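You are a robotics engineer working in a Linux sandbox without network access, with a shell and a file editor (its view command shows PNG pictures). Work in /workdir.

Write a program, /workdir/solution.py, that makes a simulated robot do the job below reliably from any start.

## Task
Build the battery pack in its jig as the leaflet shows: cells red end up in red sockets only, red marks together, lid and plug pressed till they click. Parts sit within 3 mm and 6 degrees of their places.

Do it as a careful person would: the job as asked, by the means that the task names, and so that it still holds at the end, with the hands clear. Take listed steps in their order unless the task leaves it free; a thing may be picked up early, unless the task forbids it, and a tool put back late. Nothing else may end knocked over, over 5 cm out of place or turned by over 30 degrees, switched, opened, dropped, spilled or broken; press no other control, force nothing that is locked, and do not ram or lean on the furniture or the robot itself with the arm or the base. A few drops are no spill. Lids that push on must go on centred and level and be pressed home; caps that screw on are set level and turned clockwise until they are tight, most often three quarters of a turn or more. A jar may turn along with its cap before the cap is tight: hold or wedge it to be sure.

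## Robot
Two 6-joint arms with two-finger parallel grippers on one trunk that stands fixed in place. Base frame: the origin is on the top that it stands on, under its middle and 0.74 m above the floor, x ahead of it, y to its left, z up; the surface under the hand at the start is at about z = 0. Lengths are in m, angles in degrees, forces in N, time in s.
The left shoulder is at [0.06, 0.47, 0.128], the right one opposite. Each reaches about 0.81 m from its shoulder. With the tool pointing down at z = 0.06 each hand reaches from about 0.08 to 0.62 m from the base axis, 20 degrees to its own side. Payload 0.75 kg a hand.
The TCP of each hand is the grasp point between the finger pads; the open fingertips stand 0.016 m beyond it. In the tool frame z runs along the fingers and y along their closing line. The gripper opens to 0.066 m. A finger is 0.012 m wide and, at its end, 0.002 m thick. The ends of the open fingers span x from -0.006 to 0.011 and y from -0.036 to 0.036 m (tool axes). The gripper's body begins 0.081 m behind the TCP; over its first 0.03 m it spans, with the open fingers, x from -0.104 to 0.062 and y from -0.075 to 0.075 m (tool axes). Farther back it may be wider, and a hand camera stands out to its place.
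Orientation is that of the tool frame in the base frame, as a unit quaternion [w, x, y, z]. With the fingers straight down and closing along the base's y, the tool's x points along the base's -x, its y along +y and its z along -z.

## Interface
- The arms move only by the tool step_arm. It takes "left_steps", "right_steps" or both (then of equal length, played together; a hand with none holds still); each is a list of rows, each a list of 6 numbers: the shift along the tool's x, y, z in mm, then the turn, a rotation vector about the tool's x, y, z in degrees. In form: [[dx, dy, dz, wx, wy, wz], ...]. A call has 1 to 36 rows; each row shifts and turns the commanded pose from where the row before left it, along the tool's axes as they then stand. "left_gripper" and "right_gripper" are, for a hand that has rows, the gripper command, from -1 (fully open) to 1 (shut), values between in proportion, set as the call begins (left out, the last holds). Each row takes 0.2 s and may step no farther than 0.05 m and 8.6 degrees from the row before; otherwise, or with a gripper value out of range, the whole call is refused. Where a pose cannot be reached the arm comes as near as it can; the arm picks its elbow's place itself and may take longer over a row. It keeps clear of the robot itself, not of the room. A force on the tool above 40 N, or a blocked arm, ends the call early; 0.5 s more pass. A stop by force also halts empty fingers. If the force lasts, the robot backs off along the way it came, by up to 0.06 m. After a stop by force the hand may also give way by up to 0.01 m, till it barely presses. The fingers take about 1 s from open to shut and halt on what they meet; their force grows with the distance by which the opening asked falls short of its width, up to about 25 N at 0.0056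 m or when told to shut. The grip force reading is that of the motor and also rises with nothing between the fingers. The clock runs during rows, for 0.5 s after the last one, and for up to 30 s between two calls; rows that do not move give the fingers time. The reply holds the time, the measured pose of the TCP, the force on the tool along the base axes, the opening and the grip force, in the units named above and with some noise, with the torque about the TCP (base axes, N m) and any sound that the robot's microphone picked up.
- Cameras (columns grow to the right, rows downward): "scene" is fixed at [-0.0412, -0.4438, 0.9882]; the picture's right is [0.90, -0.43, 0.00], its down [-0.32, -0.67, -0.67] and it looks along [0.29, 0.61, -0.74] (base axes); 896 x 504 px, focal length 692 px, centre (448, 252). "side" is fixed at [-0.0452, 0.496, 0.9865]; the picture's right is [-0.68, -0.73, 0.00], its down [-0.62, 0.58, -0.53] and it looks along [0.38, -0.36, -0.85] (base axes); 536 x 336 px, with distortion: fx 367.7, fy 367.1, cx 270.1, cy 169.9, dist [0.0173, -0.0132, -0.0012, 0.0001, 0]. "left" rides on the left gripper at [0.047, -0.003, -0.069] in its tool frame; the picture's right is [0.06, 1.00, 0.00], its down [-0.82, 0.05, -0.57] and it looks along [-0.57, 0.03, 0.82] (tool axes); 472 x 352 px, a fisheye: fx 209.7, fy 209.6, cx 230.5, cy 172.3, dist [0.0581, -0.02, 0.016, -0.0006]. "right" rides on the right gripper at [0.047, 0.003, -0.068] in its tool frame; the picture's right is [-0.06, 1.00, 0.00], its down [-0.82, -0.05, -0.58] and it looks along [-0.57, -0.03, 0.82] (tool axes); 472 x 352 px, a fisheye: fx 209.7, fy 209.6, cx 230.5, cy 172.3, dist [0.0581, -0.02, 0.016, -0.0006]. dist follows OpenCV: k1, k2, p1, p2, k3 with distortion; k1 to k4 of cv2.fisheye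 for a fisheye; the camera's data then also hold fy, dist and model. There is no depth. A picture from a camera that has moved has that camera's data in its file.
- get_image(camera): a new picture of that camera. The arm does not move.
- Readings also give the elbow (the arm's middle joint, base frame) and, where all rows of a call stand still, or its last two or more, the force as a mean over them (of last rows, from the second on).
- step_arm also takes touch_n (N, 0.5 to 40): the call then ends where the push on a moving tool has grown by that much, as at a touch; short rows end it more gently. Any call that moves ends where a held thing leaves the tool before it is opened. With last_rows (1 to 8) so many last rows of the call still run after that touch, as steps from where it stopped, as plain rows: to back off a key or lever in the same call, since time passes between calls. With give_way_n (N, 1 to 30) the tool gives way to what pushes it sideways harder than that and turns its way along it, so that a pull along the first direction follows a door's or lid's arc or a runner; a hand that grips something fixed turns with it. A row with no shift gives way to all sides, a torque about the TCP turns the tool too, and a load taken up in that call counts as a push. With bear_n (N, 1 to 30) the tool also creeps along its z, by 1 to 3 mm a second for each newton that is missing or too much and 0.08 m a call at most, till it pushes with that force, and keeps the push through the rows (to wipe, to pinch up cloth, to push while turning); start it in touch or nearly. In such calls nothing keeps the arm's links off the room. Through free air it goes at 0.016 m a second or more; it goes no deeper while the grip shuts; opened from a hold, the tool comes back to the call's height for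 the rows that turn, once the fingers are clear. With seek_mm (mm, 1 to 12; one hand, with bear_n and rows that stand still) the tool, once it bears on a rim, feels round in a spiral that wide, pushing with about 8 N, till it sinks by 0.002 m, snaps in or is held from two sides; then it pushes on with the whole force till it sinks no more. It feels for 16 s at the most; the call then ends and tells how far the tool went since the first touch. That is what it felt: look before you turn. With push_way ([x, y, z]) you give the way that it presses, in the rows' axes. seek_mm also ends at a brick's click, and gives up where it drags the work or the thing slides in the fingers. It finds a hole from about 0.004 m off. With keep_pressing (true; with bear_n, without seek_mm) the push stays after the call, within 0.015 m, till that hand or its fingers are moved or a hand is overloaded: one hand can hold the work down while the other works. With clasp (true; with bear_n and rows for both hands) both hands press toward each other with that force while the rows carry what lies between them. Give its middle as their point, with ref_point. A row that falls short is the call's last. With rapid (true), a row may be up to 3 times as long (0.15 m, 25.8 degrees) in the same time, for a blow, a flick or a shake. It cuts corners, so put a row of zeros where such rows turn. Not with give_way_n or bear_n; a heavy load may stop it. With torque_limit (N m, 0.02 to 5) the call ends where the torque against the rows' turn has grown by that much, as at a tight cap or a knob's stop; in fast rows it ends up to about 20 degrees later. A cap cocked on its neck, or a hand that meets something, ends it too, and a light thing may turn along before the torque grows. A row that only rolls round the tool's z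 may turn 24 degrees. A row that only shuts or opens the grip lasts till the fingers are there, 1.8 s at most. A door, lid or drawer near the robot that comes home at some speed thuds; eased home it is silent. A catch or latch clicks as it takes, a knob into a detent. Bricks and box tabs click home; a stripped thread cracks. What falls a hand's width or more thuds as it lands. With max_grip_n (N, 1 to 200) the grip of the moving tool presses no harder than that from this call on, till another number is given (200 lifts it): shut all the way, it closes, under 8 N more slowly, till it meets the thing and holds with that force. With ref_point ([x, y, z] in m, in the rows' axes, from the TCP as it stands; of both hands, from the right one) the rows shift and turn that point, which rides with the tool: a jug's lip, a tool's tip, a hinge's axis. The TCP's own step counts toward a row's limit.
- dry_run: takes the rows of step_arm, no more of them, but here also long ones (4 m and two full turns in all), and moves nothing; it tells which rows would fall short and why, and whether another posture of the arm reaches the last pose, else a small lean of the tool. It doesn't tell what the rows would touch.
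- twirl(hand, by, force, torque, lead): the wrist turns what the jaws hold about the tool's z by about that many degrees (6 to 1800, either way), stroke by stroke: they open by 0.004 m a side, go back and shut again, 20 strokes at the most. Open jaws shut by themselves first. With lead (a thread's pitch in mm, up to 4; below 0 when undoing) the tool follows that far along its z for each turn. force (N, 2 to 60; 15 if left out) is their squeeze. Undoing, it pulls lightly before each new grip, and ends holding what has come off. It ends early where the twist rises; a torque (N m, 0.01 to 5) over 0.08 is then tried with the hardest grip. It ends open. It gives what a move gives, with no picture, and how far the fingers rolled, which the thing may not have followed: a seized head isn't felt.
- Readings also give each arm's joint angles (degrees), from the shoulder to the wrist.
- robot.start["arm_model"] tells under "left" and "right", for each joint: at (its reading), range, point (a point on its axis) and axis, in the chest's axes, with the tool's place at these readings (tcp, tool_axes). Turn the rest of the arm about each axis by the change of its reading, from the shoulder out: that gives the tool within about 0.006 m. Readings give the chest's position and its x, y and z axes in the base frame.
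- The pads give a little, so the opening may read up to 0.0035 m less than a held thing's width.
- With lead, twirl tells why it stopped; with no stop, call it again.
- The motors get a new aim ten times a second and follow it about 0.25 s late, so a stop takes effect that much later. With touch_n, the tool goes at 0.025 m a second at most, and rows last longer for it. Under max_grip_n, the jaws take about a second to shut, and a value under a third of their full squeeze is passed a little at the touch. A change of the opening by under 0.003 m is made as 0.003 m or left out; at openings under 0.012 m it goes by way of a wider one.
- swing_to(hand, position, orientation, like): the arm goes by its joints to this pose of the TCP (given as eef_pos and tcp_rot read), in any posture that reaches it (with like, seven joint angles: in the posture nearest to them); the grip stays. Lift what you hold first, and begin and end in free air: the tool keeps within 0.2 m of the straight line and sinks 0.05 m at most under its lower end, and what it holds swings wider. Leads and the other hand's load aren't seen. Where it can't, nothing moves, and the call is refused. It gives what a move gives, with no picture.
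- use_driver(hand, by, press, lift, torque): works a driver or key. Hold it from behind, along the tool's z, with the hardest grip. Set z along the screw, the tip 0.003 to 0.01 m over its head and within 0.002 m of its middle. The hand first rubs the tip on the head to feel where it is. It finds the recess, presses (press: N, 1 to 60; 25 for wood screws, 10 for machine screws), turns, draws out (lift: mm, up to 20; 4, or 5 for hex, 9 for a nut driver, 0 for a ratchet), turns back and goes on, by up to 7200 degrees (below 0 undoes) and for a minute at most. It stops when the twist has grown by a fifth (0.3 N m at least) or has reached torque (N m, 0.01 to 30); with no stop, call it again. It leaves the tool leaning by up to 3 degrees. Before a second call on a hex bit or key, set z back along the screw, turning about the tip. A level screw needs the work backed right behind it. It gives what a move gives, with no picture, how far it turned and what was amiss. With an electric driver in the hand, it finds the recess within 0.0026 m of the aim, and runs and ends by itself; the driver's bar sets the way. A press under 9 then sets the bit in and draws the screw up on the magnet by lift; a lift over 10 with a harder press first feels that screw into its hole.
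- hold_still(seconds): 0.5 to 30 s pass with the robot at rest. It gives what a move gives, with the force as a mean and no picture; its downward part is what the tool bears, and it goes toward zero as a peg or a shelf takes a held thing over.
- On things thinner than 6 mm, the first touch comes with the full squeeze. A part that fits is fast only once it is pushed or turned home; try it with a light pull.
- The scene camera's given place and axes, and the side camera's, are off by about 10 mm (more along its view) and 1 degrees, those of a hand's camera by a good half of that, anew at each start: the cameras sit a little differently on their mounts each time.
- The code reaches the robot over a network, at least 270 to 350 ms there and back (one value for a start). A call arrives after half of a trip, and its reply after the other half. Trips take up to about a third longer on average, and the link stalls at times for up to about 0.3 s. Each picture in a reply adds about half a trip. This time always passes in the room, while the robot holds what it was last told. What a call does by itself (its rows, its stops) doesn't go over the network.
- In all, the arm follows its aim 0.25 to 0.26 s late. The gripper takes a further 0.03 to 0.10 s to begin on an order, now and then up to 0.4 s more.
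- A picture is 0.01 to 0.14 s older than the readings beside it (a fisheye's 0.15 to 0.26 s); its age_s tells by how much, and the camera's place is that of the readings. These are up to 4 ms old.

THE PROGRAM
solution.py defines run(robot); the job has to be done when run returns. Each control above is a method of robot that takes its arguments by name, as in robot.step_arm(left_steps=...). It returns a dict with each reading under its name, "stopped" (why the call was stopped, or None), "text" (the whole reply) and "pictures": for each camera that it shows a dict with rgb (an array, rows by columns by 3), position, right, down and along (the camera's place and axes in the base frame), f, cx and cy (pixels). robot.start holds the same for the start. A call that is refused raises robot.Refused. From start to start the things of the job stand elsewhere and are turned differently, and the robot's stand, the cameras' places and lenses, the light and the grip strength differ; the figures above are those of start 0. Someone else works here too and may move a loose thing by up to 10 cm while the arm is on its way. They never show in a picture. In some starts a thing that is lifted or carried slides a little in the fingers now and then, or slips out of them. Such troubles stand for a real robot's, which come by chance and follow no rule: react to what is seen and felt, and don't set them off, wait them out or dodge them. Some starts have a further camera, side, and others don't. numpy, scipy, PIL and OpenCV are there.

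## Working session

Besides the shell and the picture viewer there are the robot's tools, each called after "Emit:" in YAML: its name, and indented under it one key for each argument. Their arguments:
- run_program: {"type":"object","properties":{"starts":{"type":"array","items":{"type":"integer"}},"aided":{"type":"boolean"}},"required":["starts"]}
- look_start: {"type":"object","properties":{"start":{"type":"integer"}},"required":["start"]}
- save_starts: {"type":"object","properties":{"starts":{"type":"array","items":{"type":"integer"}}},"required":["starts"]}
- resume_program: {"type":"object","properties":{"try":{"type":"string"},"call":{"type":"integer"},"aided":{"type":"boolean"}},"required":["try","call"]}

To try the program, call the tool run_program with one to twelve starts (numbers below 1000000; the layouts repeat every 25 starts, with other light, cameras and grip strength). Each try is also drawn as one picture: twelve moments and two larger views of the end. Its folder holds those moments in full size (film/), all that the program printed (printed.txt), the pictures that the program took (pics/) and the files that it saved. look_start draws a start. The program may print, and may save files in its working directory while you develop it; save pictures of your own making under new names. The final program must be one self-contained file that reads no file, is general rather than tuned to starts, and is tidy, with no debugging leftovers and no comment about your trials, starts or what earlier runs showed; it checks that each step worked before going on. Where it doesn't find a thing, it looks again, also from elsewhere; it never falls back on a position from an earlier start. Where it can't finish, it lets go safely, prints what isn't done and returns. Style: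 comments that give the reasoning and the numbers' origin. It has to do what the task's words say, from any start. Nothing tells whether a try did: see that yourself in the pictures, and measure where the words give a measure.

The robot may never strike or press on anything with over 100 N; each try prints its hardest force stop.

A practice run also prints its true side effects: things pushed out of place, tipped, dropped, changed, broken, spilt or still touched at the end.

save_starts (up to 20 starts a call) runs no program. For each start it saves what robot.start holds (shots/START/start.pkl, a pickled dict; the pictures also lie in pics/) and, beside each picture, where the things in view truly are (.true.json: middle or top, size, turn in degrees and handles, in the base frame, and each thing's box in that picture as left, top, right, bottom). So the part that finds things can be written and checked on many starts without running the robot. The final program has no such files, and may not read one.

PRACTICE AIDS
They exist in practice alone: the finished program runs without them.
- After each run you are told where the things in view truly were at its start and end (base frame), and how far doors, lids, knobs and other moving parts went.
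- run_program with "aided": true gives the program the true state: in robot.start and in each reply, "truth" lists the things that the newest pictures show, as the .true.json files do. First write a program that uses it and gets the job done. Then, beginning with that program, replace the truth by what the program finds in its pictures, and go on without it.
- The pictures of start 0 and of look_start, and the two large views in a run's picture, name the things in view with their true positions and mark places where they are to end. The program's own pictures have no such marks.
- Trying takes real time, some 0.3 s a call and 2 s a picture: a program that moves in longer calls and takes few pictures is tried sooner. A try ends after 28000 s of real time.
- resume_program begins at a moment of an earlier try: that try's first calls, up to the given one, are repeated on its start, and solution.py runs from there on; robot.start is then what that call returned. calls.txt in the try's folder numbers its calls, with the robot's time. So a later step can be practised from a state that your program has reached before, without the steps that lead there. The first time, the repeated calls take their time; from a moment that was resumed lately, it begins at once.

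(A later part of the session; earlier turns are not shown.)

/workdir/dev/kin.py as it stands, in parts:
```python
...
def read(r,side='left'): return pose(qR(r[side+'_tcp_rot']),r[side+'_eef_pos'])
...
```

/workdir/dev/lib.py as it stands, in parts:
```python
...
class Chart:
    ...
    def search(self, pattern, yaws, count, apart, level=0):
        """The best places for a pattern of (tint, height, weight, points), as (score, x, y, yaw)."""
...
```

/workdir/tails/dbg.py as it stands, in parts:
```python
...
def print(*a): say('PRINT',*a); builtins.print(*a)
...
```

```bash
cd /workdir && cat src/c_view.py; cat build.py; cat tails/dbg.py tails/drop.py
```

```text
# ---------------------------------------------------------------- pictures of the hand camera

# Finger edges in mm in the tool frame, y counted outward from the pad; fitted to pictures.
FINGER_EDGES = [((14.86, 15.0, -15), (8.84, 1.74, 15), 24),
                ((5, 0.1, 18.03), (-5, 0.1, 9.24), 6), ((-1.54, 0.1, 14), (-19.18, 5.04, -35), 30)]
FINGER_OUTLINE = np.array([(-2, 0, 15.5), (8.5, 0, 15.5), (8.8, 1.8, 15.5), (14.9, 15, -15), (17, 24, -24),
                           (17, 45, -30), (17, 150, -35), (-60, 150, -75), (-60, 6, -62), (-19.2, 5, -35),
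                           (-2, 0, 15.5)]) * MM
# Brightness, red against green, yellow against blue: edges are sought in these three.
CONTRAST = np.array([[0.2, 0.2, 0.2], [0.8, -0.8, 0], [0.4, 0.4, -0.8]], np.float32)


def ramp(value, zero, one):
    return np.clip((value - zero) / (one - zero), 0, 1)


class View:
    """A picture with the joint readings it was taken at, so that it follows a later calibration."""

    def __init__(self, data, arm):
        self.arm, self.q, self.opening = arm, arm.q.copy(), arm.opening
        self.rgb = data["rgb"].astype(np.float32)
        self.focal = np.array([data["f"], data["fy"]])
        self.centre = np.array([data["cx"], data["cy"]])
        self.lens = data["dist"]
        self.contrast = cv2.GaussianBlur(self.rgb @ CONTRAST.T, (0, 0), 0.7)
        self.update()

    def update(self):
        self.camera = self.arm.true(self.q) @ self.arm.mount
        clear = np.zeros(self.rgb.shape[:2], np.uint8)
        cv2.circle(clear, tuple(self.centre.round().astype(int).tolist()), 232, 1, -1)
        rim = np.vstack([np.linspace(a, b, 10) for a, b in zip(FINGER_OUTLINE, FINGER_OUTLINE[1:])])
        for side in (-1, 1):
            points = (rim + Y * self.opening / 2) * [1, side, 1]
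            outline = self.project(apply(inv(self.arm.mount), points))
            cv2.fillPoly(clear, [outline.round().astype(np.int32)], 0)
        clear[310:] = 0
        self.clear = cv2.erode(clear, np.ones((7, 7)), borderValue=0).astype(np.float32)

    def distort(self, angle):
        k, a = self.lens, angle * angle
        return angle * (1 + a * (k[0] + a * (k[1] + a * (k[2] + a * k[3]))))

    def project(self, points):
        off_axis = np.hypot(points[..., 0], points[..., 1]) + 1e-12
        radius = self.distort(np.minimum(np.arctan2(off_axis, points[..., 2]), 1.5))
        return points[..., :2] * (radius / off_axis)[..., None] * self.focal + self.centre

    def pixels(self, points):
        return self.project(apply(inv(self.camera), points))

    def rays(self, pixels):
        xy = (pixels - self.centre) / self.focal
        radius, table = norm(xy) + 1e-12, np.linspace(0, 1.5, 200)
        angle = np.interp(radius, self.distort(table), table)
        return np.concatenate([xy * (np.sin(angle) / radius)[..., None], np.cos(angle)[..., None]], -1)


def sample(image, pixels):
    grid = pixels.reshape(-1, pixels.shape[-2], 2).astype(np.float32)
    values = cv2.remap(image, grid, None, cv2.INTER_LINEAR, borderMode=cv2.BORDER_REPLICATE)
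    return values.reshape(pixels.shape[:-1] + image.shape[2:])


def table_colour(views):
    """The blue mat fills most of the picture above the fingers; it serves as the white balance."""
    pixels = np.vstack([view.rgb[:110:3, 60:410:3].reshape(-1, 3) for view in views])
    return np.median(pixels[pixels[:, 2] > pixels[:, 0] + 15], axis=0)


TINTS = ("red", "yellow", "cyan", "pale", "dark", "mat")


def tints(view, table):
    """How well each pixel fits each of the TINTS, from its ratios to the mat's colour."""
    r, g, b = np.log((cv2.GaussianBlur(view.rgb, (0, 0), 0.6) + 8) / (table + 8)).transpose(2, 0, 1)
    warm, yellow = r - g, g - b
    plain = ramp(warm, 0.5, 0.35) * ramp(yellow, 0.55, 0.4)
    return np.dstack([ramp(warm - yellow / 2, 0.22, 0.45),
                      ramp(yellow, 0.4, 0.62) * ramp(warm - yellow / 2, 0.3, 0.15),
                      ramp(warm, -0.08, -0.2),
                      plain * ramp(warm + yellow, 0.08, 0.18) * ramp(g, -0.35, -0.15),
                      plain * ramp(warm + yellow, 0.05, 0.18) * ramp(g, -0.05, -0.3),
                      ramp(np.abs(warm), 0.14, 0.08) * ramp(np.abs(yellow), 0.14, 0.08) * ramp(g, -1.2, -0.9)])


# ---------------------------------------------------------------- solid models and their edges

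# Rough colours: only the direction of the change across an edge is used.
PAINT = dict(mat=(120, 152, 175), cream=(215, 213, 185), red=(235, 80, 70), dark=(70, 66, 62),
             black=(30, 26, 18), maroon=(140, 40, 20), yellow=(225, 190, 50), orange=(235, 170, 50),
             cyan=(90, 190, 245), steel=(200, 200, 200), white=(210, 210, 210), grey=(105, 100, 95))


def box(x, y, bottom, top, half_x, half_y, paint):
    return False, (x, y, (bottom + top) / 2), (half_x, half_y, (top - bottom) / 2), paint


def rod(x, y, bottom, top, radius, paint):
    return True, (x, y, (bottom + top) / 2), (radius, radius, (top - bottom) / 2), paint


def walls(x, half_x, half_y, thick, bottom, top, paint):
    return [box(x + s * (half_x - thick / 2), 0, bottom, top, thick / 2, half_y, paint) for s in (1, -1)] + \
           [box(x, s * (half_y - thick / 2), bottom, top, half_x - thick, thick / 2, paint) for s in (1, -1)]


def segment(a, b, count):
    a, b = np.array(a, float), np.array(b, float)
    return np.linspace(a, b, count + 2)[1:-1], np.tile((b - a) / norm(b - a), (count, 1))


class Shape:
    """Upright boxes and rods (given in mm), with a point on every millimetre of their edges."""

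    def __init__(self, solids, bevel=0):
        self.solids, self.bevel = solids, bevel * MM
        self.round = np.array([s[0] for s in solids])
        self.centre, self.half = (np.array([s[k] for s in solids], float) * MM for k in (1, 2))
        self.paint = np.array([PAINT[s[3]] for s in solids], float)
        edges = [(index, *edge) for index in range(len(solids)) for edge in self.edges_of(index)]
        self.points, self.tangents = (np.vstack([e[k] for e in edges]) for k in (1, 2))
        self.owner, self.flank = (np.concatenate([np.full(len(e[1]), e[k]) for e in edges]) for k in (0, 3))
        skin = np.vstack([self.seen_from(way) for way in (X, Y)])
        self.sparse = skin[np.unique(np.round(skin / (4 * MM)), axis=0, return_index=True)[1]]
        self.middle, self.reach = (skin.max(0) + skin.min(0)) / 2, np.ptp(skin, axis=0) / 2
        self.radius = norm(skin - self.middle).max()

    def joined(self, part, T):
        """This shape with another one in it, which must stand square to it (or be round)."""
        return Shape(self.solids + [(round_, T[:3, :3] @ centre + T[:3, 3] / MM, half, paint)
                                    for round_, centre, half, paint in part.solids])

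    def edges_of(self, index):
        centre, half = self.centre[index], self.half[index]
        count = np.maximum(2, 2 * half / MM).astype(int)
        corners = np.array([(1, -1), (1, 1), (-1, 1), (-1, -1), (1, -1)])
        printed = half[2] < 0.2 * MM
        for level in (1,) if printed else (1, -1):
            if self.round[index]:
                a = np.linspace(0, 2 * np.pi, 3 * count[0], endpoint=False)
                yield (centre + half * np.c_[np.cos(a), np.sin(a), 0 * a + level],
                       np.c_[-np.sin(a), np.cos(a), 0 * a], 0)
            else:
                for k in range(4):
                    ends = [centre + half * [*corner, level] for corner in corners[k:k + 2]]
                    yield *segment(*ends, count[1 - k % 2]), 0
        if not printed:
            for corner, flank in zip(corners, (1, -1) if self.round[index] else (0, 0, 0, 0)):
                yield *segment(centre + half * [*corner, -1], centre + half * [*corner, 1], count[2]), flank

    def seen_from(self, eye):
        """The edge points, those on a rod's flanks moved to its outline as seen from the eye."""
        points, on = self.points.copy(), self.flank != 0
        centre, radius = self.centre[self.owner[on], :2], self.half[self.owner[on], 0]
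        way = eye[:2] - centre
        a = np.arctan2(way[:, 1], way[:, 0]) + self.flank[on] * np.arccos(np.minimum(radius / norm(way), 0.999))
        points[on, :2] = centre + radius[:, None] * np.c_[np.cos(a), np.sin(a)]
        return points

    def rounded(self, k, eye):
        """How far rounding the boxes' edges shifts these edge points, as seen from the eye."""
        out = np.sign(self.points[k] - self.centre[self.owner[k]]) * (self.tangents[k] == 0)
        across = np.cross(self.tangents[k], eye - self.points[k])
        across *= np.sign((across * out).sum(1, keepdims=True)) / norm(across)[:, None]
        outline = (across * out >= 0).all(1, keepdims=True)
        return self.bevel * (np.where(outline, across, out / np.sqrt(2)) - out)

    def distance(self, points):
        """From each point to the nearest solid; negative inside."""
        offset = np.abs(points[:, None] - self.centre)
        offset[:, self.round, 0] = norm(offset[:, self.round, :2])
        offset[:, self.round, 1] = 0
        offset -= self.half
        return (norm(np.maximum(offset, 0)) + np.minimum(offset.max(-1), 0)).min(1)

    def trace(self, eye, rays):
        """Distance, solid and face (2 is top or bottom) of each ray's first hit."""
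        origin, rays = eye - self.centre, np.where(np.abs(rays) < 1e-9, 1e-9, rays)[:, None]
        a, b = (-self.half - origin) / rays, (self.half - origin) / rays
        near, far = np.minimum(a, b), np.maximum(a, b)
        level, along = (rays[..., :2] ** 2).sum(-1), (rays[..., :2] * origin[:, :2]).sum(-1)
        square = along ** 2 - level * ((origin[:, :2] ** 2).sum(-1) - self.half[:, 0] ** 2)
        root = np.sqrt(np.maximum(square, 0))
        near[:, self.round, :2] = np.where(square > 0, (-along - root) / level, 9)[:, self.round, None]
        far[:, self.round, :2] = ((root - along) / level)[:, self.round, None]
        enter = near.max(-1)
        enter = np.where((enter < far.min(-1)) & (enter > 0), enter, np.inf)
        each, solid = np.arange(len(enter)), enter.argmin(1)
        return enter[each, solid], solid, near[each, solid].argmax(-1)


def gap(a, A, b, B, enough=0.015):
    """The least distance between two shapes, measured from the edges of each to the other."""
    least = enough
    if norm(apply(A, a.middle) - apply(B, b.middle)) < a.radius + b.radius + enough:
        for shape, points in ((a, apply(inv(A) @ B, b.sparse)), (b, apply(inv(B) @ A, a.sparse))):
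            points = points[(np.abs(points - shape.middle) < shape.reach + enough).all(1)]
            if len(points):
                least = min(least, shape.distance(points).min())
    return least


def lowest(shape, T):
    return (shape.sparse @ T[2, :3]).min() + T[2, 3]


def highest(shape, T):
    return (shape.sparse @ T[2, :3]).max() + T[2, 3]


def render(scene, rays, up):
    """Depth and colour along the rays, lit from above, and which solid of the first shape each one meets."""
    depth, owner = np.full(len(rays), np.inf), np.full(len(rays), -1)
    colour = np.tile(np.array(PAINT["mat"], float), (len(rays), 1))
    for k, (shape, T) in enumerate(scene):
        distance, solid, face = shape.trace(inv(T)[:3, 3], rays @ T[:3, :3])
        hit = distance < depth
        depth[hit], owner[hit] = distance[hit], solid[hit] if k == 0 else -1
        rise = np.abs(up @ T[:3, :3])
        light = np.where(shape.round[solid] & (face < 2), norm(rise[:2]), rise[face])
        colour[hit] = (shape.paint[solid] * (0.65 + 0.35 * light[:, None]))[hit]
    return depth, colour, owner


def visible_edges(view, shape, T, others, spacing=2.5):
    """The model's edge points that show in the view: point, pixel, normal and expected contrast."""
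    T = inv(view.camera) @ T
    points = shape.seen_from(inv(T)[:3, 3])
    seen = apply(T, points)
    pixels = view.project(seen)
    tangent = view.project(apply(T, points + shape.tangents * MM)) - pixels
    length = norm(tangent) + 1e-9
    spaced = np.diff(np.floor(np.cumsum(length) / spacing), prepend=0) > 0
    k = np.flatnonzero(spaced & (sample(view.clear, pixels) > 0.9) & (seen[:, 2] > 0.005))
    normal = np.c_[-tangent[k, 1], tangent[k, 0]] / length[k, None]
    scene = [(shape, T)] + [(other, inv(view.camera) @ U) for other, U in others]
    beside = view.rays(np.vstack([pixels[k] - 0.15 * normal, pixels[k] + 0.15 * normal]))
    depth, colour, owner = (a.reshape(2, len(k), *a.shape[1:]) for a in render(scene, beside, view.camera[2, :3]))
    distance, own = norm(seen[k]), owner == shape.owner[k]
    outline = (own[0] != own[1]) & (own | (depth > distance)).all(0)
    corner = own.any(0) & (depth.max(0) > distance - 0.6 * MM) & (depth.min(0) > distance - 3 * MM)
    contrast = (colour[1] - colour[0]) @ CONTRAST.T
    contrast[norm(np.cross(*colour)) < 1, 1:] = 0  # between faces of one paint, gloss makes the hue unsure
    good = np.where(shape.flank[k] != 0, outline, corner) & (norm(contrast) > 12)
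    points = points[k[good]] + shape.rounded(k[good], inv(T)[:3, 3])
    return points, view.project(apply(T, points)), normal[good], contrast[good]


def find_edges(image, pixels, normal, contrast, reach):
    """Offset along each normal to the best step of the expected kind, and a weight for it."""
    steps = np.arange(-reach - 1, reach + 1.01, 0.5)
    grid = pixels[:, None] + steps[:, None] * normal[:, None]
    aside = 0.8 * normal[:, None, ::-1] * [1, -1]
    profile = sample(image, grid + aside) + sample(image, grid - aside)
    slope, steps, size = (profile[:, 4:] - profile[:, :-4]) / 4, steps[2:-2], norm(contrast)[:, None]
    rise = np.einsum("nsc,nc->ns", slope, contrast / size)
    likeness = rise / (norm(slope * (contrast != 0)[:, None]) + 1e-6)
    score = np.minimum(rise, size / 4) * np.maximum(likeness, 0) * np.exp(-0.5 * (steps / reach) ** 2)
    score = score[:, 1:-1] * ((rise[:, 1:-1] >= rise[:, :-2]) & (rise[:, 1:-1] > rise[:, 2:]))
    each, best = np.arange(len(score)), score.argmax(1) + 1
    a, b, c = (rise[each, best + k] for k in (-1, 0, 1))
    offset = steps[best] + 0.25 * np.clip((a - c) / np.minimum(a - 2 * b + c, -1e-6), -1, 1)
    return offset, ramp(b, 0, 15) * ((score.max(1) > 0) & (likeness[each, best] > 0.6) & (b > 2))


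def edge_slopes(view, T, points, normal):
    """Pixels that each edge point moves along its normal for a small motion of its body."""
    seen = apply(T, points)
    here = view.project(seen)
    slope = np.stack([((view.project(seen + axis * 1e-6) - here) * normal).sum(1) * 1e6
                      for axis in np.eye(3)], 1) @ T[:3, :3]
    return np.c_[slope, np.cross(points, slope)]


class Fit:
    """A pose, the share of the model's edges that the pictures confirm, and its information matrix."""

    def __init__(self, T, quality=0.0, count=0, information=None):
        self.T, self.quality, self.count, self.information = T, quality, count, information


def refine(measure, T, doubt, reaches):
    """Robust Gauss-Newton on edge offsets, looking for the edges in an ever narrower band."""
    start, prior = T, np.diag(np.array(doubt, float) ** -2)
    for reach in reaches:
        slopes, offset, weight = measure(T, reach)
        if len(offset) < 12:
            return Fit(start)
        step, moved = np.zeros(6), log6(inv(start) @ T)
        for round_ in range(5):
            scale = max(0.6, reach / (1 + round_) / 1.5)
            trust = weight / (1 + ((offset - slopes @ step) / scale) ** 2) ** 2 / max(1, scale) ** 2
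            information = slopes.T @ (slopes * trust[:, None])
            step = np.linalg.solve(information + prior, slopes.T @ (trust * offset) - prior @ moved)
        T = T @ exp6(step)
    return Fit(T, np.mean((weight > 0) & (np.abs(offset - slopes @ step) < 1)), len(offset), information)


def track(shape, T, views, doubt, others=(), reaches=(8, 5, 3, 2, 2)):
    """Fit the shape's pose to the views; doubt is the first guess's spread in the shape's axes."""
    def measure(T, reach):
        found = [(np.zeros((0, 6)), np.zeros(0), np.zeros(0))]
        for view in views:
            points, pixels, normal, contrast = visible_edges(view, shape, T, others)
            if len(points):
                found.append((edge_slopes(view, inv(view.camera) @ T, points, normal),
                              *find_edges(view.contrast, pixels, normal, contrast, reach)))
        return (np.concatenate(column) for column in zip(*found))
    return refine(measure, T, doubt, reaches)


def spread(shift_mm, lift_mm, tilt_deg, turn_deg):
    return np.r_[np.array([shift_mm, shift_mm, lift_mm]) * MM, np.array([tilt_deg, tilt_deg, turn_deg]) * DEG]
import sys,glob
parts=[open(f).read().strip('\n') for f in sorted(glob.glob('/workdir/src/[a-z]_*.py'))]
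if len(sys.argv)>1 and sys.argv[1]=='lib':
    open('/workdir/dev/lib.py','w').write('\n\n\n'.join(parts)+'\n'); sys.exit()
open('/workdir/dev/lib.py','w').write('\n\n\n'.join(parts)+'\n')
parts+=[open('/workdir/tails/'+f+'.py').read().strip('\n') for f in sys.argv[1:]]
open('/workdir/solution.py','w').write('\n\n\n'.join(parts)+'\n')
import pickle,time,traceback,builtins
np.set_printoptions(precision=1,suppress=True,linewidth=200)
U6=np.r_[[1e3]*3,[57.3]*3]
LOGF=open('log.txt','w'); PICS=[]; JOB=[]; TRUTH=[]
def say(*a): builtins.print(*a,file=LOGF); LOGF.flush()
def print(*a): say('PRINT',*a); builtins.print(*a)
def wrapm(cls,name,before=None,after=None):
    f=getattr(cls,name)
    def g(self,*a,**k):
        s=before(self,*a,**k) if before else None
        r=f(self,*a,**k)
        if after: after(self,r,s,*a,**k)
        return r
    setattr(cls,name,g)
def _fit(self,f,s,thing,views,*a):
    T=thing.T; say(f'   fit {thing.name}{"(held)" if thing is self.held else ""} pic{len(PICS)-1} q{f.quality:.2f} n{f.count}',np.r_[f.T[:3,3]-T[:3,3],log6(f.T@inv(T))[3:]]*U6,'at',f.T[:3,3]*1e3)
    nm=lambda t: t.name if t.name!='pack' else t.shape.solids
    for v in views:
        L=PICS[v.index]['fits']; old=[x for x in L if x[3]==thing.name]
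        if not old or old[0][4]<f.quality:
            L[:]=[x for x in L if x[3]!=thing.name]+[(nm(thing),f.T,[(nm(t),t.T) for t in self.things if t is not thing and norm(t.middle-thing.middle)<.15],thing.name,f.quality)]
wrapm(Job,'fit',after=_fit)
wrapm(Job,'look',after=lambda self,v,s:setattr(v,'index',len(PICS)-1))
class Spy:
    def __init__(self,robot): self.r=robot; self.truth=None
    def __getattr__(self,n): return getattr(self.r,n)
    def get_image(self,**k):
        r=self.r.get_image(**k); self.truth=r.get('truth'); return r
wrapm(Arm,'snap',after=lambda self,d,s:PICS.append(dict(pic=d,q=self.q.copy(),opening=self.opening,fits=[],t=self.reply['time'],truth=self.robot.truth)))
def offs():
    j=JOB[0]; self=j.arm
    if j.held and j.jig and getattr(j,'step',None) and j.step.name==j.held.name and norm((self.tool@j.in_hand-j.jig.T)[:2,3])<.05:
        T=self.tool@j.in_hand; S=j.host.T@j.step.seats[0]; foot={'cell':-.035*(2*j.step.red_up-1),'plug':-.015}.get(j.step.name,0)
        return np.r_[(apply(T,Z*foot)-apply(S,Z*foot))*1e3,np.cross(S[:3,2],T[:3,2])[:2]*57.3,((heading(T)-heading(S)+np.pi/2)%np.pi*57.3-90)*(j.step.name!='cell')]
    return ''
def _line(self,ok,s,T,step=.02,touching=False):
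    import sys
    if sys._getframe(2).f_code.co_name in('feel_in','plug_in','move_to_height'): say('  line',s,'->',offs(),'F',self.reply['left_ft_force'])
wrapm(Arm,'line',before=lambda *a,**k:offs(),after=_line)
def _call(self,ok,s,rows,aim,**o):
    r=self.reply; j=JOB[0]
    odd=[l[:150] for l in r['text'].split('\n') if l and not l.startswith(('time','left_','right_','chest','left joints','stopped'))]
    if not ok or (o and 'left_gripper' not in o) or odd:
        e=offs()
        if 'left the tool' in (r['stopped'] or ''):
            import sys; f=sys._getframe(); st=[]
            while f: st.append(f.f_code.co_name); f=f.f_back
            say(' DROP',j.held and j.held.name,f"+{r['time']-GRIP[0]:.0f}s",[n for n in st if n in('pick','rise','travel','insert','feel_in','plug_in','set_down','lower')][:2],'at',j.held and apply(self.tool@j.in_hand,j.held.shape.middle)*1e3)
        say(f'  call t{r["time"]}',{k:v for k,v in o.items() if k!='push_way'},(r['stopped'] or '')[:110],odd or '','open',r['left_opening'],'F',r['left_ft_force'],e)
wrapm(Arm,'call',after=_call)
LAGS=[]
def _lag(self,ok,s,rows,aim,**o):
    import sys; f=sys._getframe(); st=[]
    while f: st.append(f.f_code.co_name); f=f.f_back
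    st=[n for n in st if n not in('g','_lag','call','play','<genexpr>','follow')]
    LAGS.append(dict(aim=aim.copy(),q0=s[0],aim0=s[1],q=self.q.copy(),way=self.way.copy(),ok=ok,by=st[:3],n=len(rows),F=self.reply['left_ft_force'],o=list(o)))
wrapm(Arm,'call',before=lambda self,*a,**k:(self.q.copy(),self.aim.copy()),after=_lag)
wrapm(Job,'__init__',before=lambda self,robot:JOB.append(self))
wrapm(Job,'mount',before=lambda self,st,again:(setattr(self,'step',st),again or say('STEP',st.label,'t',self.arm.reply['time'])))
wrapm(Job,'pick',before=lambda self,t,g:say(' PICK',t.name,t.middle*1e3,'firm' if (not g.detours) else 'FETCH',g.width,g.opening,'tilt',round(np.arccos(-(t.T@g.T)[2,2])/DEG),'cost',round(g.cost+strain(t.T@g.T,TRAVEL,g.opening,self.obstacles(t)),1),'q',(ik(t.T@g.T)/DEG).round()))
wrapm(Job,'set_down',before=lambda self,*a,**k:self.held,after=lambda self,r,t,*a,**k:say(' SETDOWN',t.name,t.middle*1e3))
wrapm(Job,'survey',after=lambda self,r,s,v:say(' SURVEY pic',len(PICS)-1,'; '.join(f"{t.name}{'' if t.name!='cell' else round(t.T[2,2])} {(t.middle*1e3).round().astype(int)}" for t in self.things+self.fixed[2:])))
wrapm(Job,'inspect',after=lambda self,r,s,st:say(' INSPECT',bool(r[2]<st.rim/2),round(r[2],1),r[1] and (r[1].T-self.host.T@st.seats[0])[:3,3]*1e3,'pic',len(PICS)-1))
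wrapm(Job,'press',after=lambda self,*a:say(' PRESS',self.arm.clicked,self.arm.reply['time']))
NAMES={'pack base':'base','pack cell':'cell','pack casing':'casing','contact lid':'lid','safety plug':'plug','cell stand':'cell stand','plug stand':'plug stand'}
def _cmp(self,r,s,views):
    seen=[]; A=pose(p=SHOULDER)@flat(0,0,0,wrap(heading(self.jig.T)+np.pi/2))@pose(p=-SHOULDER)
    for v in views:
        for t in PICS[v.index].get('truth') or []:
            if t['name'] in NAMES and not any(u['name']==t['name'] and norm(np.subtract(u['centre'],t['centre']))<.004 for u in seen): seen.append(t)
    for t in seen:
        d=min([norm(u.middle-apply(A,np.array(t['centre']))) for u in self.things if u.name==NAMES[t['name']]]+[9])
        inpack=self.pack and norm((self.jig.T[:3,3]-apply(A,np.array(t['centre'])))[:2])<.04 and (t['tilt']<3 or t['tilt']>177)
        odd=5<t['tilt']<80 or 100<t['tilt']<175 or (t['tilt']>80 and t['name'] not in('pack cell','safety plug')) or (t['name']=='pack cell' and 80<=t['tilt']<=100)
        if (d>.016 and not inpack) or (odd and t['name']!='safety plug'): say(' TRUTH','MISSED' if d>.016 else 'odd',t['name'],t['centre'],'tilt',t['tilt'],'yaw',t['yaw'],'pic',len(PICS)-1)
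wrapm(Job,'survey',after=_cmp)
GRIP=[0]
wrapm(Arm,'grip',after=lambda self,r,s,o:GRIP.__setitem__(0,self.reply['time']) if o==0 else None)
wrapm(Job,'check_grip',before=lambda self,**k:self.gripped,after=lambda self,r,g,**k:self.gripped is g or say(' SLID',self.held.name,f"+{self.arm.reply['time']-GRIP[0]:.0f}s",np.r_[apply(self.gripped@inv(g),PINCH)-PINCH,log6(self.gripped@inv(g))[3:]]*U6,'pic',len(PICS)-1))
_run=run
def run(robot):
    t0=time.process_time()
    try: _run(Spy(robot))
    except Exception: say(traceback.format_exc()); builtins.print('CRASH')
    job=JOB[0]; a=job.arm; say('END t',a.reply['time'],'cpu',round(time.process_time()-t0))
    pickle.dump(dict(lags=LAGS,pics=PICS,cal=(a.mount,a.offset,a.flex),table=job.table,things=[(t.name,t.T) for t in job.things+job.fixed]),open('log.pkl','wb'))
# forced drops, for testing the recovery only
import os
RNG=np.random.default_rng(int(os.getcwd().split('start')[-1].split('/')[0]) if 'start' in os.getcwd() else None)
DROPS=dict(FORCE); ARMED=[None]
def _arm(self,step):
    if step.label in DROPS and ARMED[0] is None:
        lo,hi=DROPS.pop(step.label); ARMED[0]=RNG.uniform(lo,hi)
wrapm(Job,'approach',before=_arm)
_play=Arm.play
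def play(self,aims):
    import sys; f=sys._getframe(); st=[]
    while f: st.append(f.f_code.co_name); f=f.f_back
    if ARMED[0] is None or 'travel' not in st or 'rise' in st or 'approach' not in st: return _play(self,aims)
    share,ARMED[0]=ARMED[0],None; k=int(np.clip(round(share*len(aims))-1,0,len(aims)-1)); j=JOB[0]
    if k: _play(self,aims[:k])
    part=aims[k:k+3] if share>0 else [self.aim]*3
    self.call(rows_along([fk(q) for q in [self.aim,*part]]),part[-1],left_gripper=max(-1,1-2*(j.grasp.width+10)/66))
    say(' DROP',j.held.name,f'forced{share:.2f}','at',apply(self.tool@j.in_hand,j.held.shape.middle)*1e3)
    self.grip(0); self.dropped=True; self.stop='the held thing left the tool'; return False
Arm.play=play
```

View /tmp/s.png

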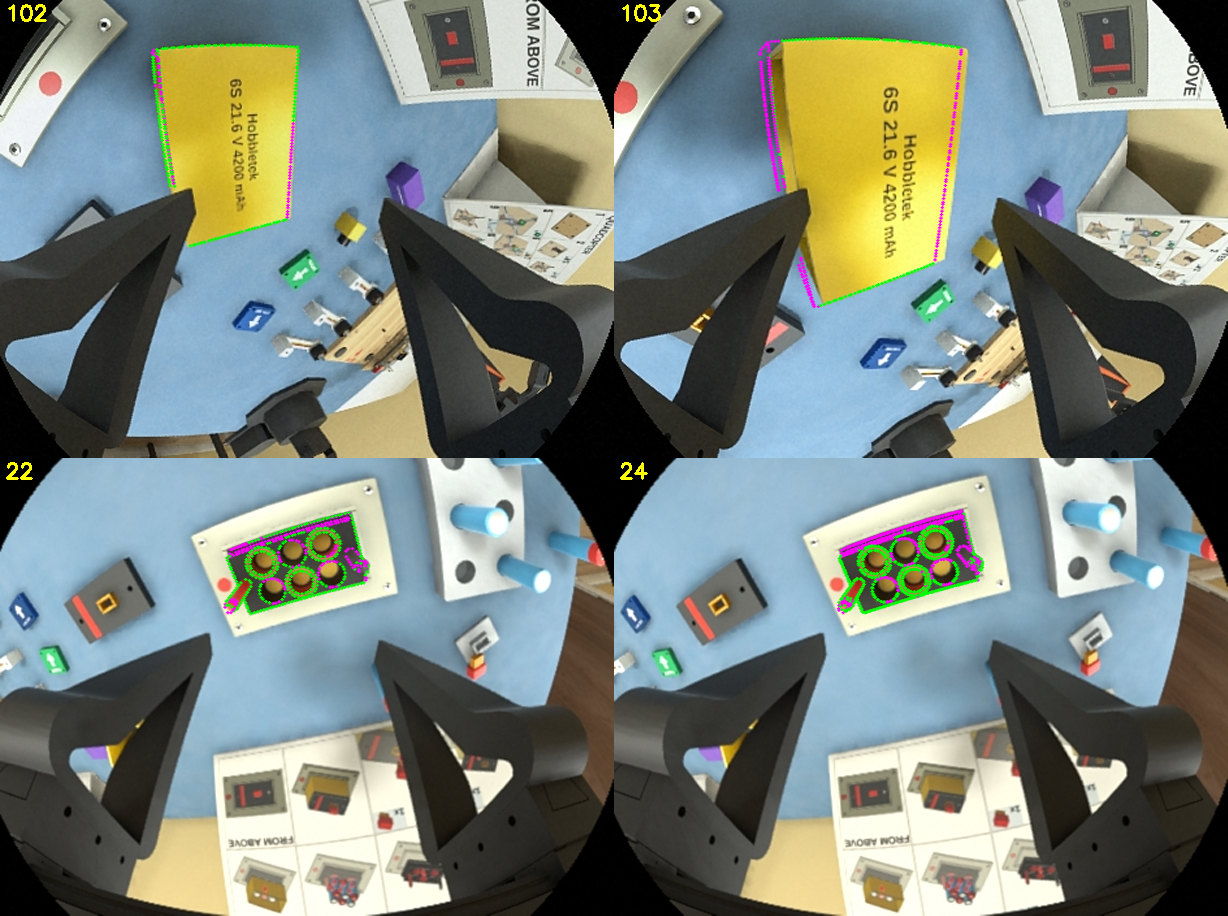

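```bash
cd /workdir && sed -n 262,285p src/g_job.py; grep -n -A14 "STEP base" runs/028_*start40*/log.txt | cut -c1-200 | head -60
```

```text
        if not grasp.detours:
            self.failed.pop()
        self.expect(arm.line(shifted(arm.tool, Z * 0.03), 0.008, touching=True))
        self.check_grip()

    def let_go(self):
        """Open no wider than the grasp needs, and only open fully once the fingers are clear."""
        arm, opening = self.arm, self.grasp.opening
        self.held.T = arm.tool @ self.in_hand
        self.held = None
        arm.grip(min(opening, 30) if self.grasp.width < 25 else opening)
        self.expect(arm.line(shifted(arm.tool, Z * 0.03), 0.01))
        if opening < FULL_OPENING:
            arm.grip(FULL_OPENING)

    def putting_at(self, T):
        """The tool's pose that sets the held thing down at T; higher where the fingertips would touch first."""
        tool = T @ inv(self.in_hand)
        return shifted(tool, Z * max(0, MM - lowest(hand_shape(self.grasp.opening), tool)))

    def free_spot(self, grasps, later):
        """A pose on the mat for what is held: clear of other things and easy to take, also later.

        If there is none, the thing goes back to where it came from.
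2:STEP base t 47.4
3- PICK base [199.6 187.9  42.6] firm 51.7 66 tilt 10 cost 3.5 q [-73.   2. 129.  13.  47.  97.]
4-   fit base pic15 q0.78 n490 [-0.2 -0.2  0.5  0.3 -0.1 -0.1] at [199.4 187.8  -0.7]
5-   fit base pic16 q0.69 n750 [ 0.3 -0.5  0.7 -0.  -0.4 -0. ] at [199.7 187.3   0. ]
6-   fit base(held) pic17 q0.54 n809 [ 0.4 -0.2 -0.1 -0.  -0.4  0.2] at [199.5 187.3  28.9]
7-   fit base pic17 q0.57 n811 [ 0.6 -0.2 -0.1 -0.  -0.7  0.2] at [199.7 187.3  28.9]
8-   fit base pic17 q0.57 n811 [ 0.6 -0.2  5.9 -0.  -0.7  0.2] at [199.7 187.3  28.9]
9-   fit base(held) pic18 q0.59 n809 [-0.3 -0.8  0.  -0.7  0.1  0.1] at [361.2 214.2 104. ]
10-   fit base pic18 q0.61 n808 [-0.3 -0.9  0.1 -1.1  0.1  0.2] at [361.1 214.1 104.1]
11-   fit base pic18 q0.61 n807 [-0.3 -0.9  6.1 -1.1  0.1  0.1] at [361.1 214.1 104.1]
12-   fit jig pic18 q0.00 n0 [0. 0. 0. 0. 0. 0.] at [361.1 213.9   0. ]
13-   fit base(held) pic19 q0.60 n808 [-0.2 -0.5 -0.2 -0.4 -0.   0.2] at [360.9 214.4  20. ]
14-   fit base pic19 q0.61 n812 [-0.2 -0.7 -0.1 -0.6 -0.1  0.2] at [360.9 214.1  20.1]
15-   fit base pic19 q0.61 n811 [-0.2 -0.7  5.9 -0.6 -0.1  0.2] at [360.9 214.1  20.1]
16-   fit jig pic19 q0.96 n124 [-0.1  0.7  0.1 -0.1 -0.   0.2] at [361.  214.6   0.1]
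```

```bash
cd /workdir && sed -n 17,50p runs/028_*start40*/log.txt | cut -c1-200; cat dev/heights.py; cat dev/ed.py
```

```text
  line [-0.1 -0.2 11.9  0.4  0.1 -0.4] -> [ 0.4 -0.4  2.5 -0.1  0.   0.1] F [2.6, -0.8, 2.7]
  line [ 0.4 -0.4  2.5 -0.1  0.   0.1] -> [ 1.3 -1.1  0.6 -0.2 -0.1 -0. ] F [-0.8, 0.7, 9.8]
   fit base(held) pic20 q0.57 n812 [-0.2 -0.7 -0.1 -0.4 -0.1  0.1] at [361.9 213.1   8.8]
   fit base pic20 q0.58 n812 [-0.2 -0.8 -0.  -0.5 -0.   0.2] at [361.9 213.1   8.8]
   fit base pic20 q0.59 n812 [-0.2 -0.8  6.  -0.5 -0.   0.2] at [361.9 213.1   8.8]
   fit base pic22 q0.68 n895 [-0.3  0.2  2.2  2.2  0.5  0.2] at [360.7 214.7  10.3]
   fit base pic22 q0.67 n890 [-0.4  0.2 -1.9  2.2  0.7  0.2] at [360.5 214.7  10.5]
   fit base pic22 q0.68 n928 [-0.7  0.2 -6.   2.1  1.   0.2] at [360.3 214.7  10.6]
 INSPECT False 4.5 [-0.3  0.2  2.2] pic 22
PRINT base: it is not in its seat
   fit base pic24 q0.66 n854 [ 0.4 -1.3 -0.2  0.1 -0.4 -0.1] at [361.4 213.3   7.9]
   fit base pic24 q0.70 n930 [-0.7 -0.  -2.4  2.   0.9  0.1] at [360.2 214.6  10. ]
   fit base pic24 q0.67 n900 [-0.7  0.1 -6.5  2.2  1.   0.2] at [360.2 214.7  10.1]
 INSPECT True 4.2 [-0.7 -0.   1.9] pic 24
   fit pack pic24 q0.61 n894 [ 0.8 -1.3  0.   0.  -0.  -0.3] at [361.1 213.3   8. ]
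STEP cell 1 t 158.0
 PICK cell [298.7 413.6  41.6] firm 21 40 tilt 0 cost 0.0 q [-13. -13. 133.   0.  60.   1.]
   fit cell pic25 q0.87 n79 [ 0.7 -0.2  0.3 -0.1 -0.1 -0. ] at [299.4 413.4  41.7]
   fit cell pic26 q0.91 n91 [-0.2  0.1  0.1  0.  -0.1 -0. ] at [299.3 413.5  41.8]
   fit cell(held) pic27 q0.78 n106 [ 1.2  0.  -0.1 -0.  -0.5 -0. ] at [299.7 413.6  71.1]
   fit cell pic27 q0.82 n105 [ 1.3 -0.  -0.1 -0.1 -0.7 -0. ] at [299.8 413.6  71.1]
   fit cell pic27 q0.84 n101 [ 1.4 -0.   5.6 -0.1 -0.7 -0. ] at [299.9 413.6  70.8]
   fit cell(held) pic28 q0.66 n105 [ 0.9 -0.6  0.  -0.3 -0.3  0. ] at [349.  213.7 154.6]
   fit cell pic28 q0.71 n104 [ 0.6 -0.2  1.6 -0.8 -0.5  0. ] at [348.6 214.1 156.2]
   fit cell pic28 q0.68 n105 [ 1.1 -0.7  5.5 -0.5 -0.3  0. ] at [349.1 213.6 154.1]
   fit pack pic28 q0.57 n377 [ 0.   0.1  0.   0.   0.  -0.1] at [361.1 213.4   8. ]
   fit cell(held) pic29 q0.73 n104 [ 1.  -0.4 -0.  -0.2 -0.3  0. ] at [347.9 212.8  75.9]
   fit cell pic29 q0.74 n104 [ 1.1 -0.5 -0.1 -0.4 -0.5  0. ] at [348.  212.7  75.9]
   fit cell pic29 q0.71 n105 [ 1.2 -0.9  5.  -0.3 -0.3  0. ] at [348.1 212.3  75. ]
   fit pack pic29 q0.43 n466 [ 0.4 -0.1  0.  -0.   0.  -0. ] at [361.5 213.3   8. ]
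  line [ 1.  -0.5 25.6 -0.2 -0.3  0. ] -> [-1.   0.3 16.9  0.  -0.1  0. ] F [1.7, 0.7, 2.4]
  line [-1.   0.3 16.9  0.  -0.1  0. ] -> [-1.1  0.5 14.5 -0.  -0.2  0. ] F [2.1, -1.1, 1.5]
   fit cell(held) pic30 q0.81 n89 [ 0.9 -0.8 -0.1 -0.5 -0.3  0. ] at [347.6 213.3  65.3]
   fit cell pic30 q0.84 n86 [ 1.1 -0.8 -0.  -0.9 -0.6  0. ] at [347.8 213.2  65.4]
import glob,re,collections,sys
H=collections.defaultdict(list); I=collections.defaultdict(list)
for f in sorted(glob.glob(f'runs/{sys.argv[1]}*/log.txt')):
    cur=None; last=None
    for l in open(f):
        if l.startswith('STEP'): cur=l.split()[1]; last=None
        if l.startswith('  line'):
            m=re.findall(r'\[([^\]]*)\]',l)
            if len(m)==3: last=(float(m[1].split()[2]),float(m[2].replace(',',' ').split()[2]))
        if 'INSPECT' in l and last:
            H[cur].append(last); I[cur].append((l.split()+['',''])[2]); last=None
for k in H: print(k,' '.join(f'{a}/{b:.0f}/{i}' for (a,b),i in sorted(zip(H[k],I[k]))) if k!='cell' else (sorted(H[k])[:3],sorted(H[k])[-5:],I[k][::5]))
class Ed:
    def __init__(s,p): s.p='/workdir/'+p; s.s=open(s.p).read()
    def rep(s,a,b):
        assert s.s.count(a)==1,(s.s.count(a),a)
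        s.s=s.s.replace(a,b); return s
    def cut(s,a,b,new=''):
        i=s.s.index(a); j=s.s.index(b,i); old=s.s[i:j]; s.s=s.s[:i]+new+s.s[j:]; return old
    def save(s): open(s.p,'w').write(s.s)
```

```bash
cd /workdir && grep -h -B4 "INSPECT" runs/02[5-8]_*/log.txt | awk '/fit base pic/{a[n++%3]=$4" "$8} /INSPECT/{ if(n) print $0, "|", a[0], a[1], a[2]; n=0; delete a}' | cut -c1-200 | head -5; python - <<'E'
import glob,re
for f in sorted(glob.glob('/workdir/runs/02[4-8]_*/log.txt')):
    L=open(f).read().split('\n'); step=None; out=[]
    for i,l in enumerate(L):
        if l.startswith('STEP'): step=l.split(' t ')[0][5:]
        if 'INSPECT' in l and step=='base':
            fits=[re.search(r'q(\S+) n\d+ \[(.*?)\] at \[(.*?)\]',x) for x in L[i-3:i]]
            out.append(l.split('[')[0].strip()[8:]+' '+' '.join(f"q{m[1]} z{m[3].split()[2]}" for m in fits if m))
    print(f.split('/')[-2][:14],' || '.join(out))
E
```

```text
 INSPECT False inf None pic 19 | q0.20 -0.2 q0.23 -4.4 q0.22 -8.5
 INSPECT False 4.4 [-0.7  0.8  2. ] pic 36 | q0.68 -6.5 q0.63 -0.5 q0.67 -2.7
 INSPECT True 0.3 [ 0.5 -0.6 -0.1] pic 38 | q0.66 -0.6 q0.65 -0.5 q0.65 0.
 INSPECT False inf None pic 19 | q0.20 0.6 q0.18 -3.3 q0.20 4.6
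 INSPECT True -0.3 [-0.2 -0.  -0.4] pic 36 | q0.65 -8.8 q0.66 -0.4 q0.66 -4.6
024_start26 True 3.1 q0.68 z9.1 q0.68 z9.1 q0.67 z9.2
024_start34 True 2.7 q0.71 z9.8 q0.69 z9.9 q0.69 z9.9
024_start41 True 0.1 q0.66 z7.7 q0.66 z7.7 q0.67 z7.8
024_start43 True -0.1 q0.63 z7.4 q0.63 z7.6 q0.64 z7.7
024_start45 True 1.3 q0.72 z8.7 q0.71 z8.7 q0.72 z8.8
025_start40 False inf None pic 19 q0.20 z7.8 q0.23 z7.8 q0.22 z8. || False 4.4 q0.63 z8. q0.67 z9.6 q0.68 z10.2 || True 0.3 q0.66 z8.1 q0.65 z8.3 q0.65 z9.1
025_start42 False inf None pic 19 q0.20 z8.6 q0.18 z8.9 q0.20 z21.1 || True -0.3 q0.66 z7.4 q0.66 z7.5 q0.65 z7.5
025_start44 False inf None pic 23 q0.18 z7.9 q0.19 z9. q0.19 z9. || True 1.9 q0.72 z8.4 q0.72 z8.5 q0.72 z8.8
025_start46 False inf None pic 19 q0.22 z9.1 q0.12 z14.8 q0.14 z17. || True 0.2 q0.68 z7.9 q0.69 z8. q0.69 z8.1
025_start48 False inf None pic 19 q0.21 z8.5 q0.21 z8.7 q0.20 z9.9 || True 0.5 q0.69 z8.1 q0.69 z8.2 q0.70 z8.3
025_start49 False inf None pic 23 q0.18 z7.7 q0.19 z7.2 q0.21 z7.4 || True 3.4 q0.66 z8.2 q0.65 z8.8 q0.69 z9.7
026_start50 True 3.2 q0.66 z9. q0.66 z9.5 q0.66 z9.7
026_start51 True 0.5 q0.62 z8. q0.63 z8.1 q0.65 z8.4
026_start52 True 1.2 q0.63 z7.9 q0.63 z8.1 q0.64 z8.3
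026_start53 False inf None pic 17 q0.18 z7.5 q0.20 z8.1 q0.21 z9.6 || True 1.0 q0.67 z8.1 q0.67 z8.3 q0.67 z8.5
026_start54 True 2.8 q0.67 z9.2 q0.66 z9.2 q0.66 z9.3
026_start55 True 2.3 q0.64 z8.7 q0.63 z8.9 q0.64 z9.1
026_start56 True 2.2 q0.71 z8.7 q0.71 z8.6 q0.71 z8.8
026_start57 True 0.1 q0.69 z7.3 q0.68 z7.4 q0.69 z7.5
027_start58 True -0.3 q0.70 z7.3 q0.70 z7.3 q0.70 z7.4
027_start59 True 0.8 q0.65 z8.4 q0.65 z8.4 q0.65 z8.5
027_start60 True 3.7 q0.65 z7.8 q0.68 z9. q0.68 z9.2
027_start61 True 1.8 q0.68 z7.8 q0.68 z7.8 q0.70 z8.6
027_start62 True 1.1 q0.74 z8.1 q0.75 z8.3 q0.74 z8.3
027_start63 True 1.1 q0.70 z8.2 q0.69 z8.3 q0.69 z8.3
027_start64 False inf None pic 17 q0.24 z8.6 q0.24 z8.8 q0.17 z20.4 || True 4.0 q0.67 z9.6 q0.66 z9.7 q0.66 z9.9
027_start65 True 1.8 q0.71 z8.1 q0.72 z8.4 q0.72 z8.6
028_start40 False 4.5 q0.68 z10.3 q0.67 z10.5 q0.68 z10.6 || True 4.2 q0.66 z7.9 q0.70 z10. q0.67 z10.1
028_start48 True 0.6 q0.71 z8.2 q0.70 z8.5 q0.72 z8.4
028_start49 True 3.8 q0.65 z8.7 q0.69 z9.7 q0.70 z10.2
028_start66 False inf None pic 17 q0.24 z9.2 q0.25 z10.1 q0.25 z12. || True 3.7 q0.66 z9.3 q0.66 z9.5 q0.66 z9.5
028_start67 True 1.4 q0.65 z7.8 q0.65 z8. q0.66 z8.
028_start68 False inf None pic 17 q0.22 z9.8 q0.22 z9.8 q0.20 z9.9 || True 1.7 q0.71 z8.7 q0.71 z8.7 q0.72 z8.8
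```

```bash
cd /workdir && python - <<'E'
import glob,re,collections
H=collections.defaultdict(list)
for f in sorted(glob.glob('/workdir/runs/02[3-8]_*/log.txt')):
    L=open(f).read().split('\n'); step=None; pressed=False
    for i,l in enumerate(L):
        if l.startswith('STEP'): step=l.split()[1]; pressed=False
        if 'PRESS' in l: pressed=True
        if 'INSPECT' in l:
            h=l.split()[2]
            if h!='inf': H[step+('+' if pressed else '')].append(float(h))
for k,v in H.items():
    v=sorted(v); print(k,len(v),v[:4],'...',v[-14:])
E
```

```text
base 41 [-0.3, -0.3, -0.1, 0.1] ... [2.3, 2.7, 2.8, 3.1, 3.2, 3.3, 3.4, 3.7, 3.7, 3.8, 4.0, 4.2, 4.4, 4.5]
cell 230 [-0.7, -0.6, -0.5, -0.4] ... [4.2, 4.2, 4.2, 4.3, 4.3, 4.3, 4.4, 4.5, 4.5, 4.5, 4.6, 5.7, 5.8, 6.2]
casing 29 [0.4, 0.7, 0.7, 0.8] ... [1.4, 1.5, 1.5, 1.6, 1.6, 1.7, 1.7, 1.7, 1.7, 1.8, 1.9, 1.9, 2.0, 2.2]
lid 29 [0.5, 0.6, 0.6, 0.7] ... [1.4, 1.5, 1.5, 1.6, 1.6, 1.7, 1.7, 1.7, 1.7, 1.8, 1.9, 2.0, 2.1, 2.5]
plug 28 [-7.4, 0.1, 0.3, 0.6] ... [1.4, 1.5, 1.8, 2.0, 2.1, 2.1, 2.2, 2.4, 2.5, 2.6, 2.7, 3.9, 4.2, 4.6]
pack 27 [-0.8, -0.4, -0.1, 0.1] ... [0.9, 0.9, 1.0, 1.1, 1.2, 1.2, 1.3, 1.3, 1.4, 1.7, 1.8, 2.1, 2.4, 2.6]
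lid+ 15 [-0.7, -0.5, -0.2, -0.1] ... [-0.5, -0.2, -0.1, 0.0, 0.1, 0.3, 0.3, 0.5, 0.6, 0.6, 0.6, 0.7, 0.8, 1.2]
```

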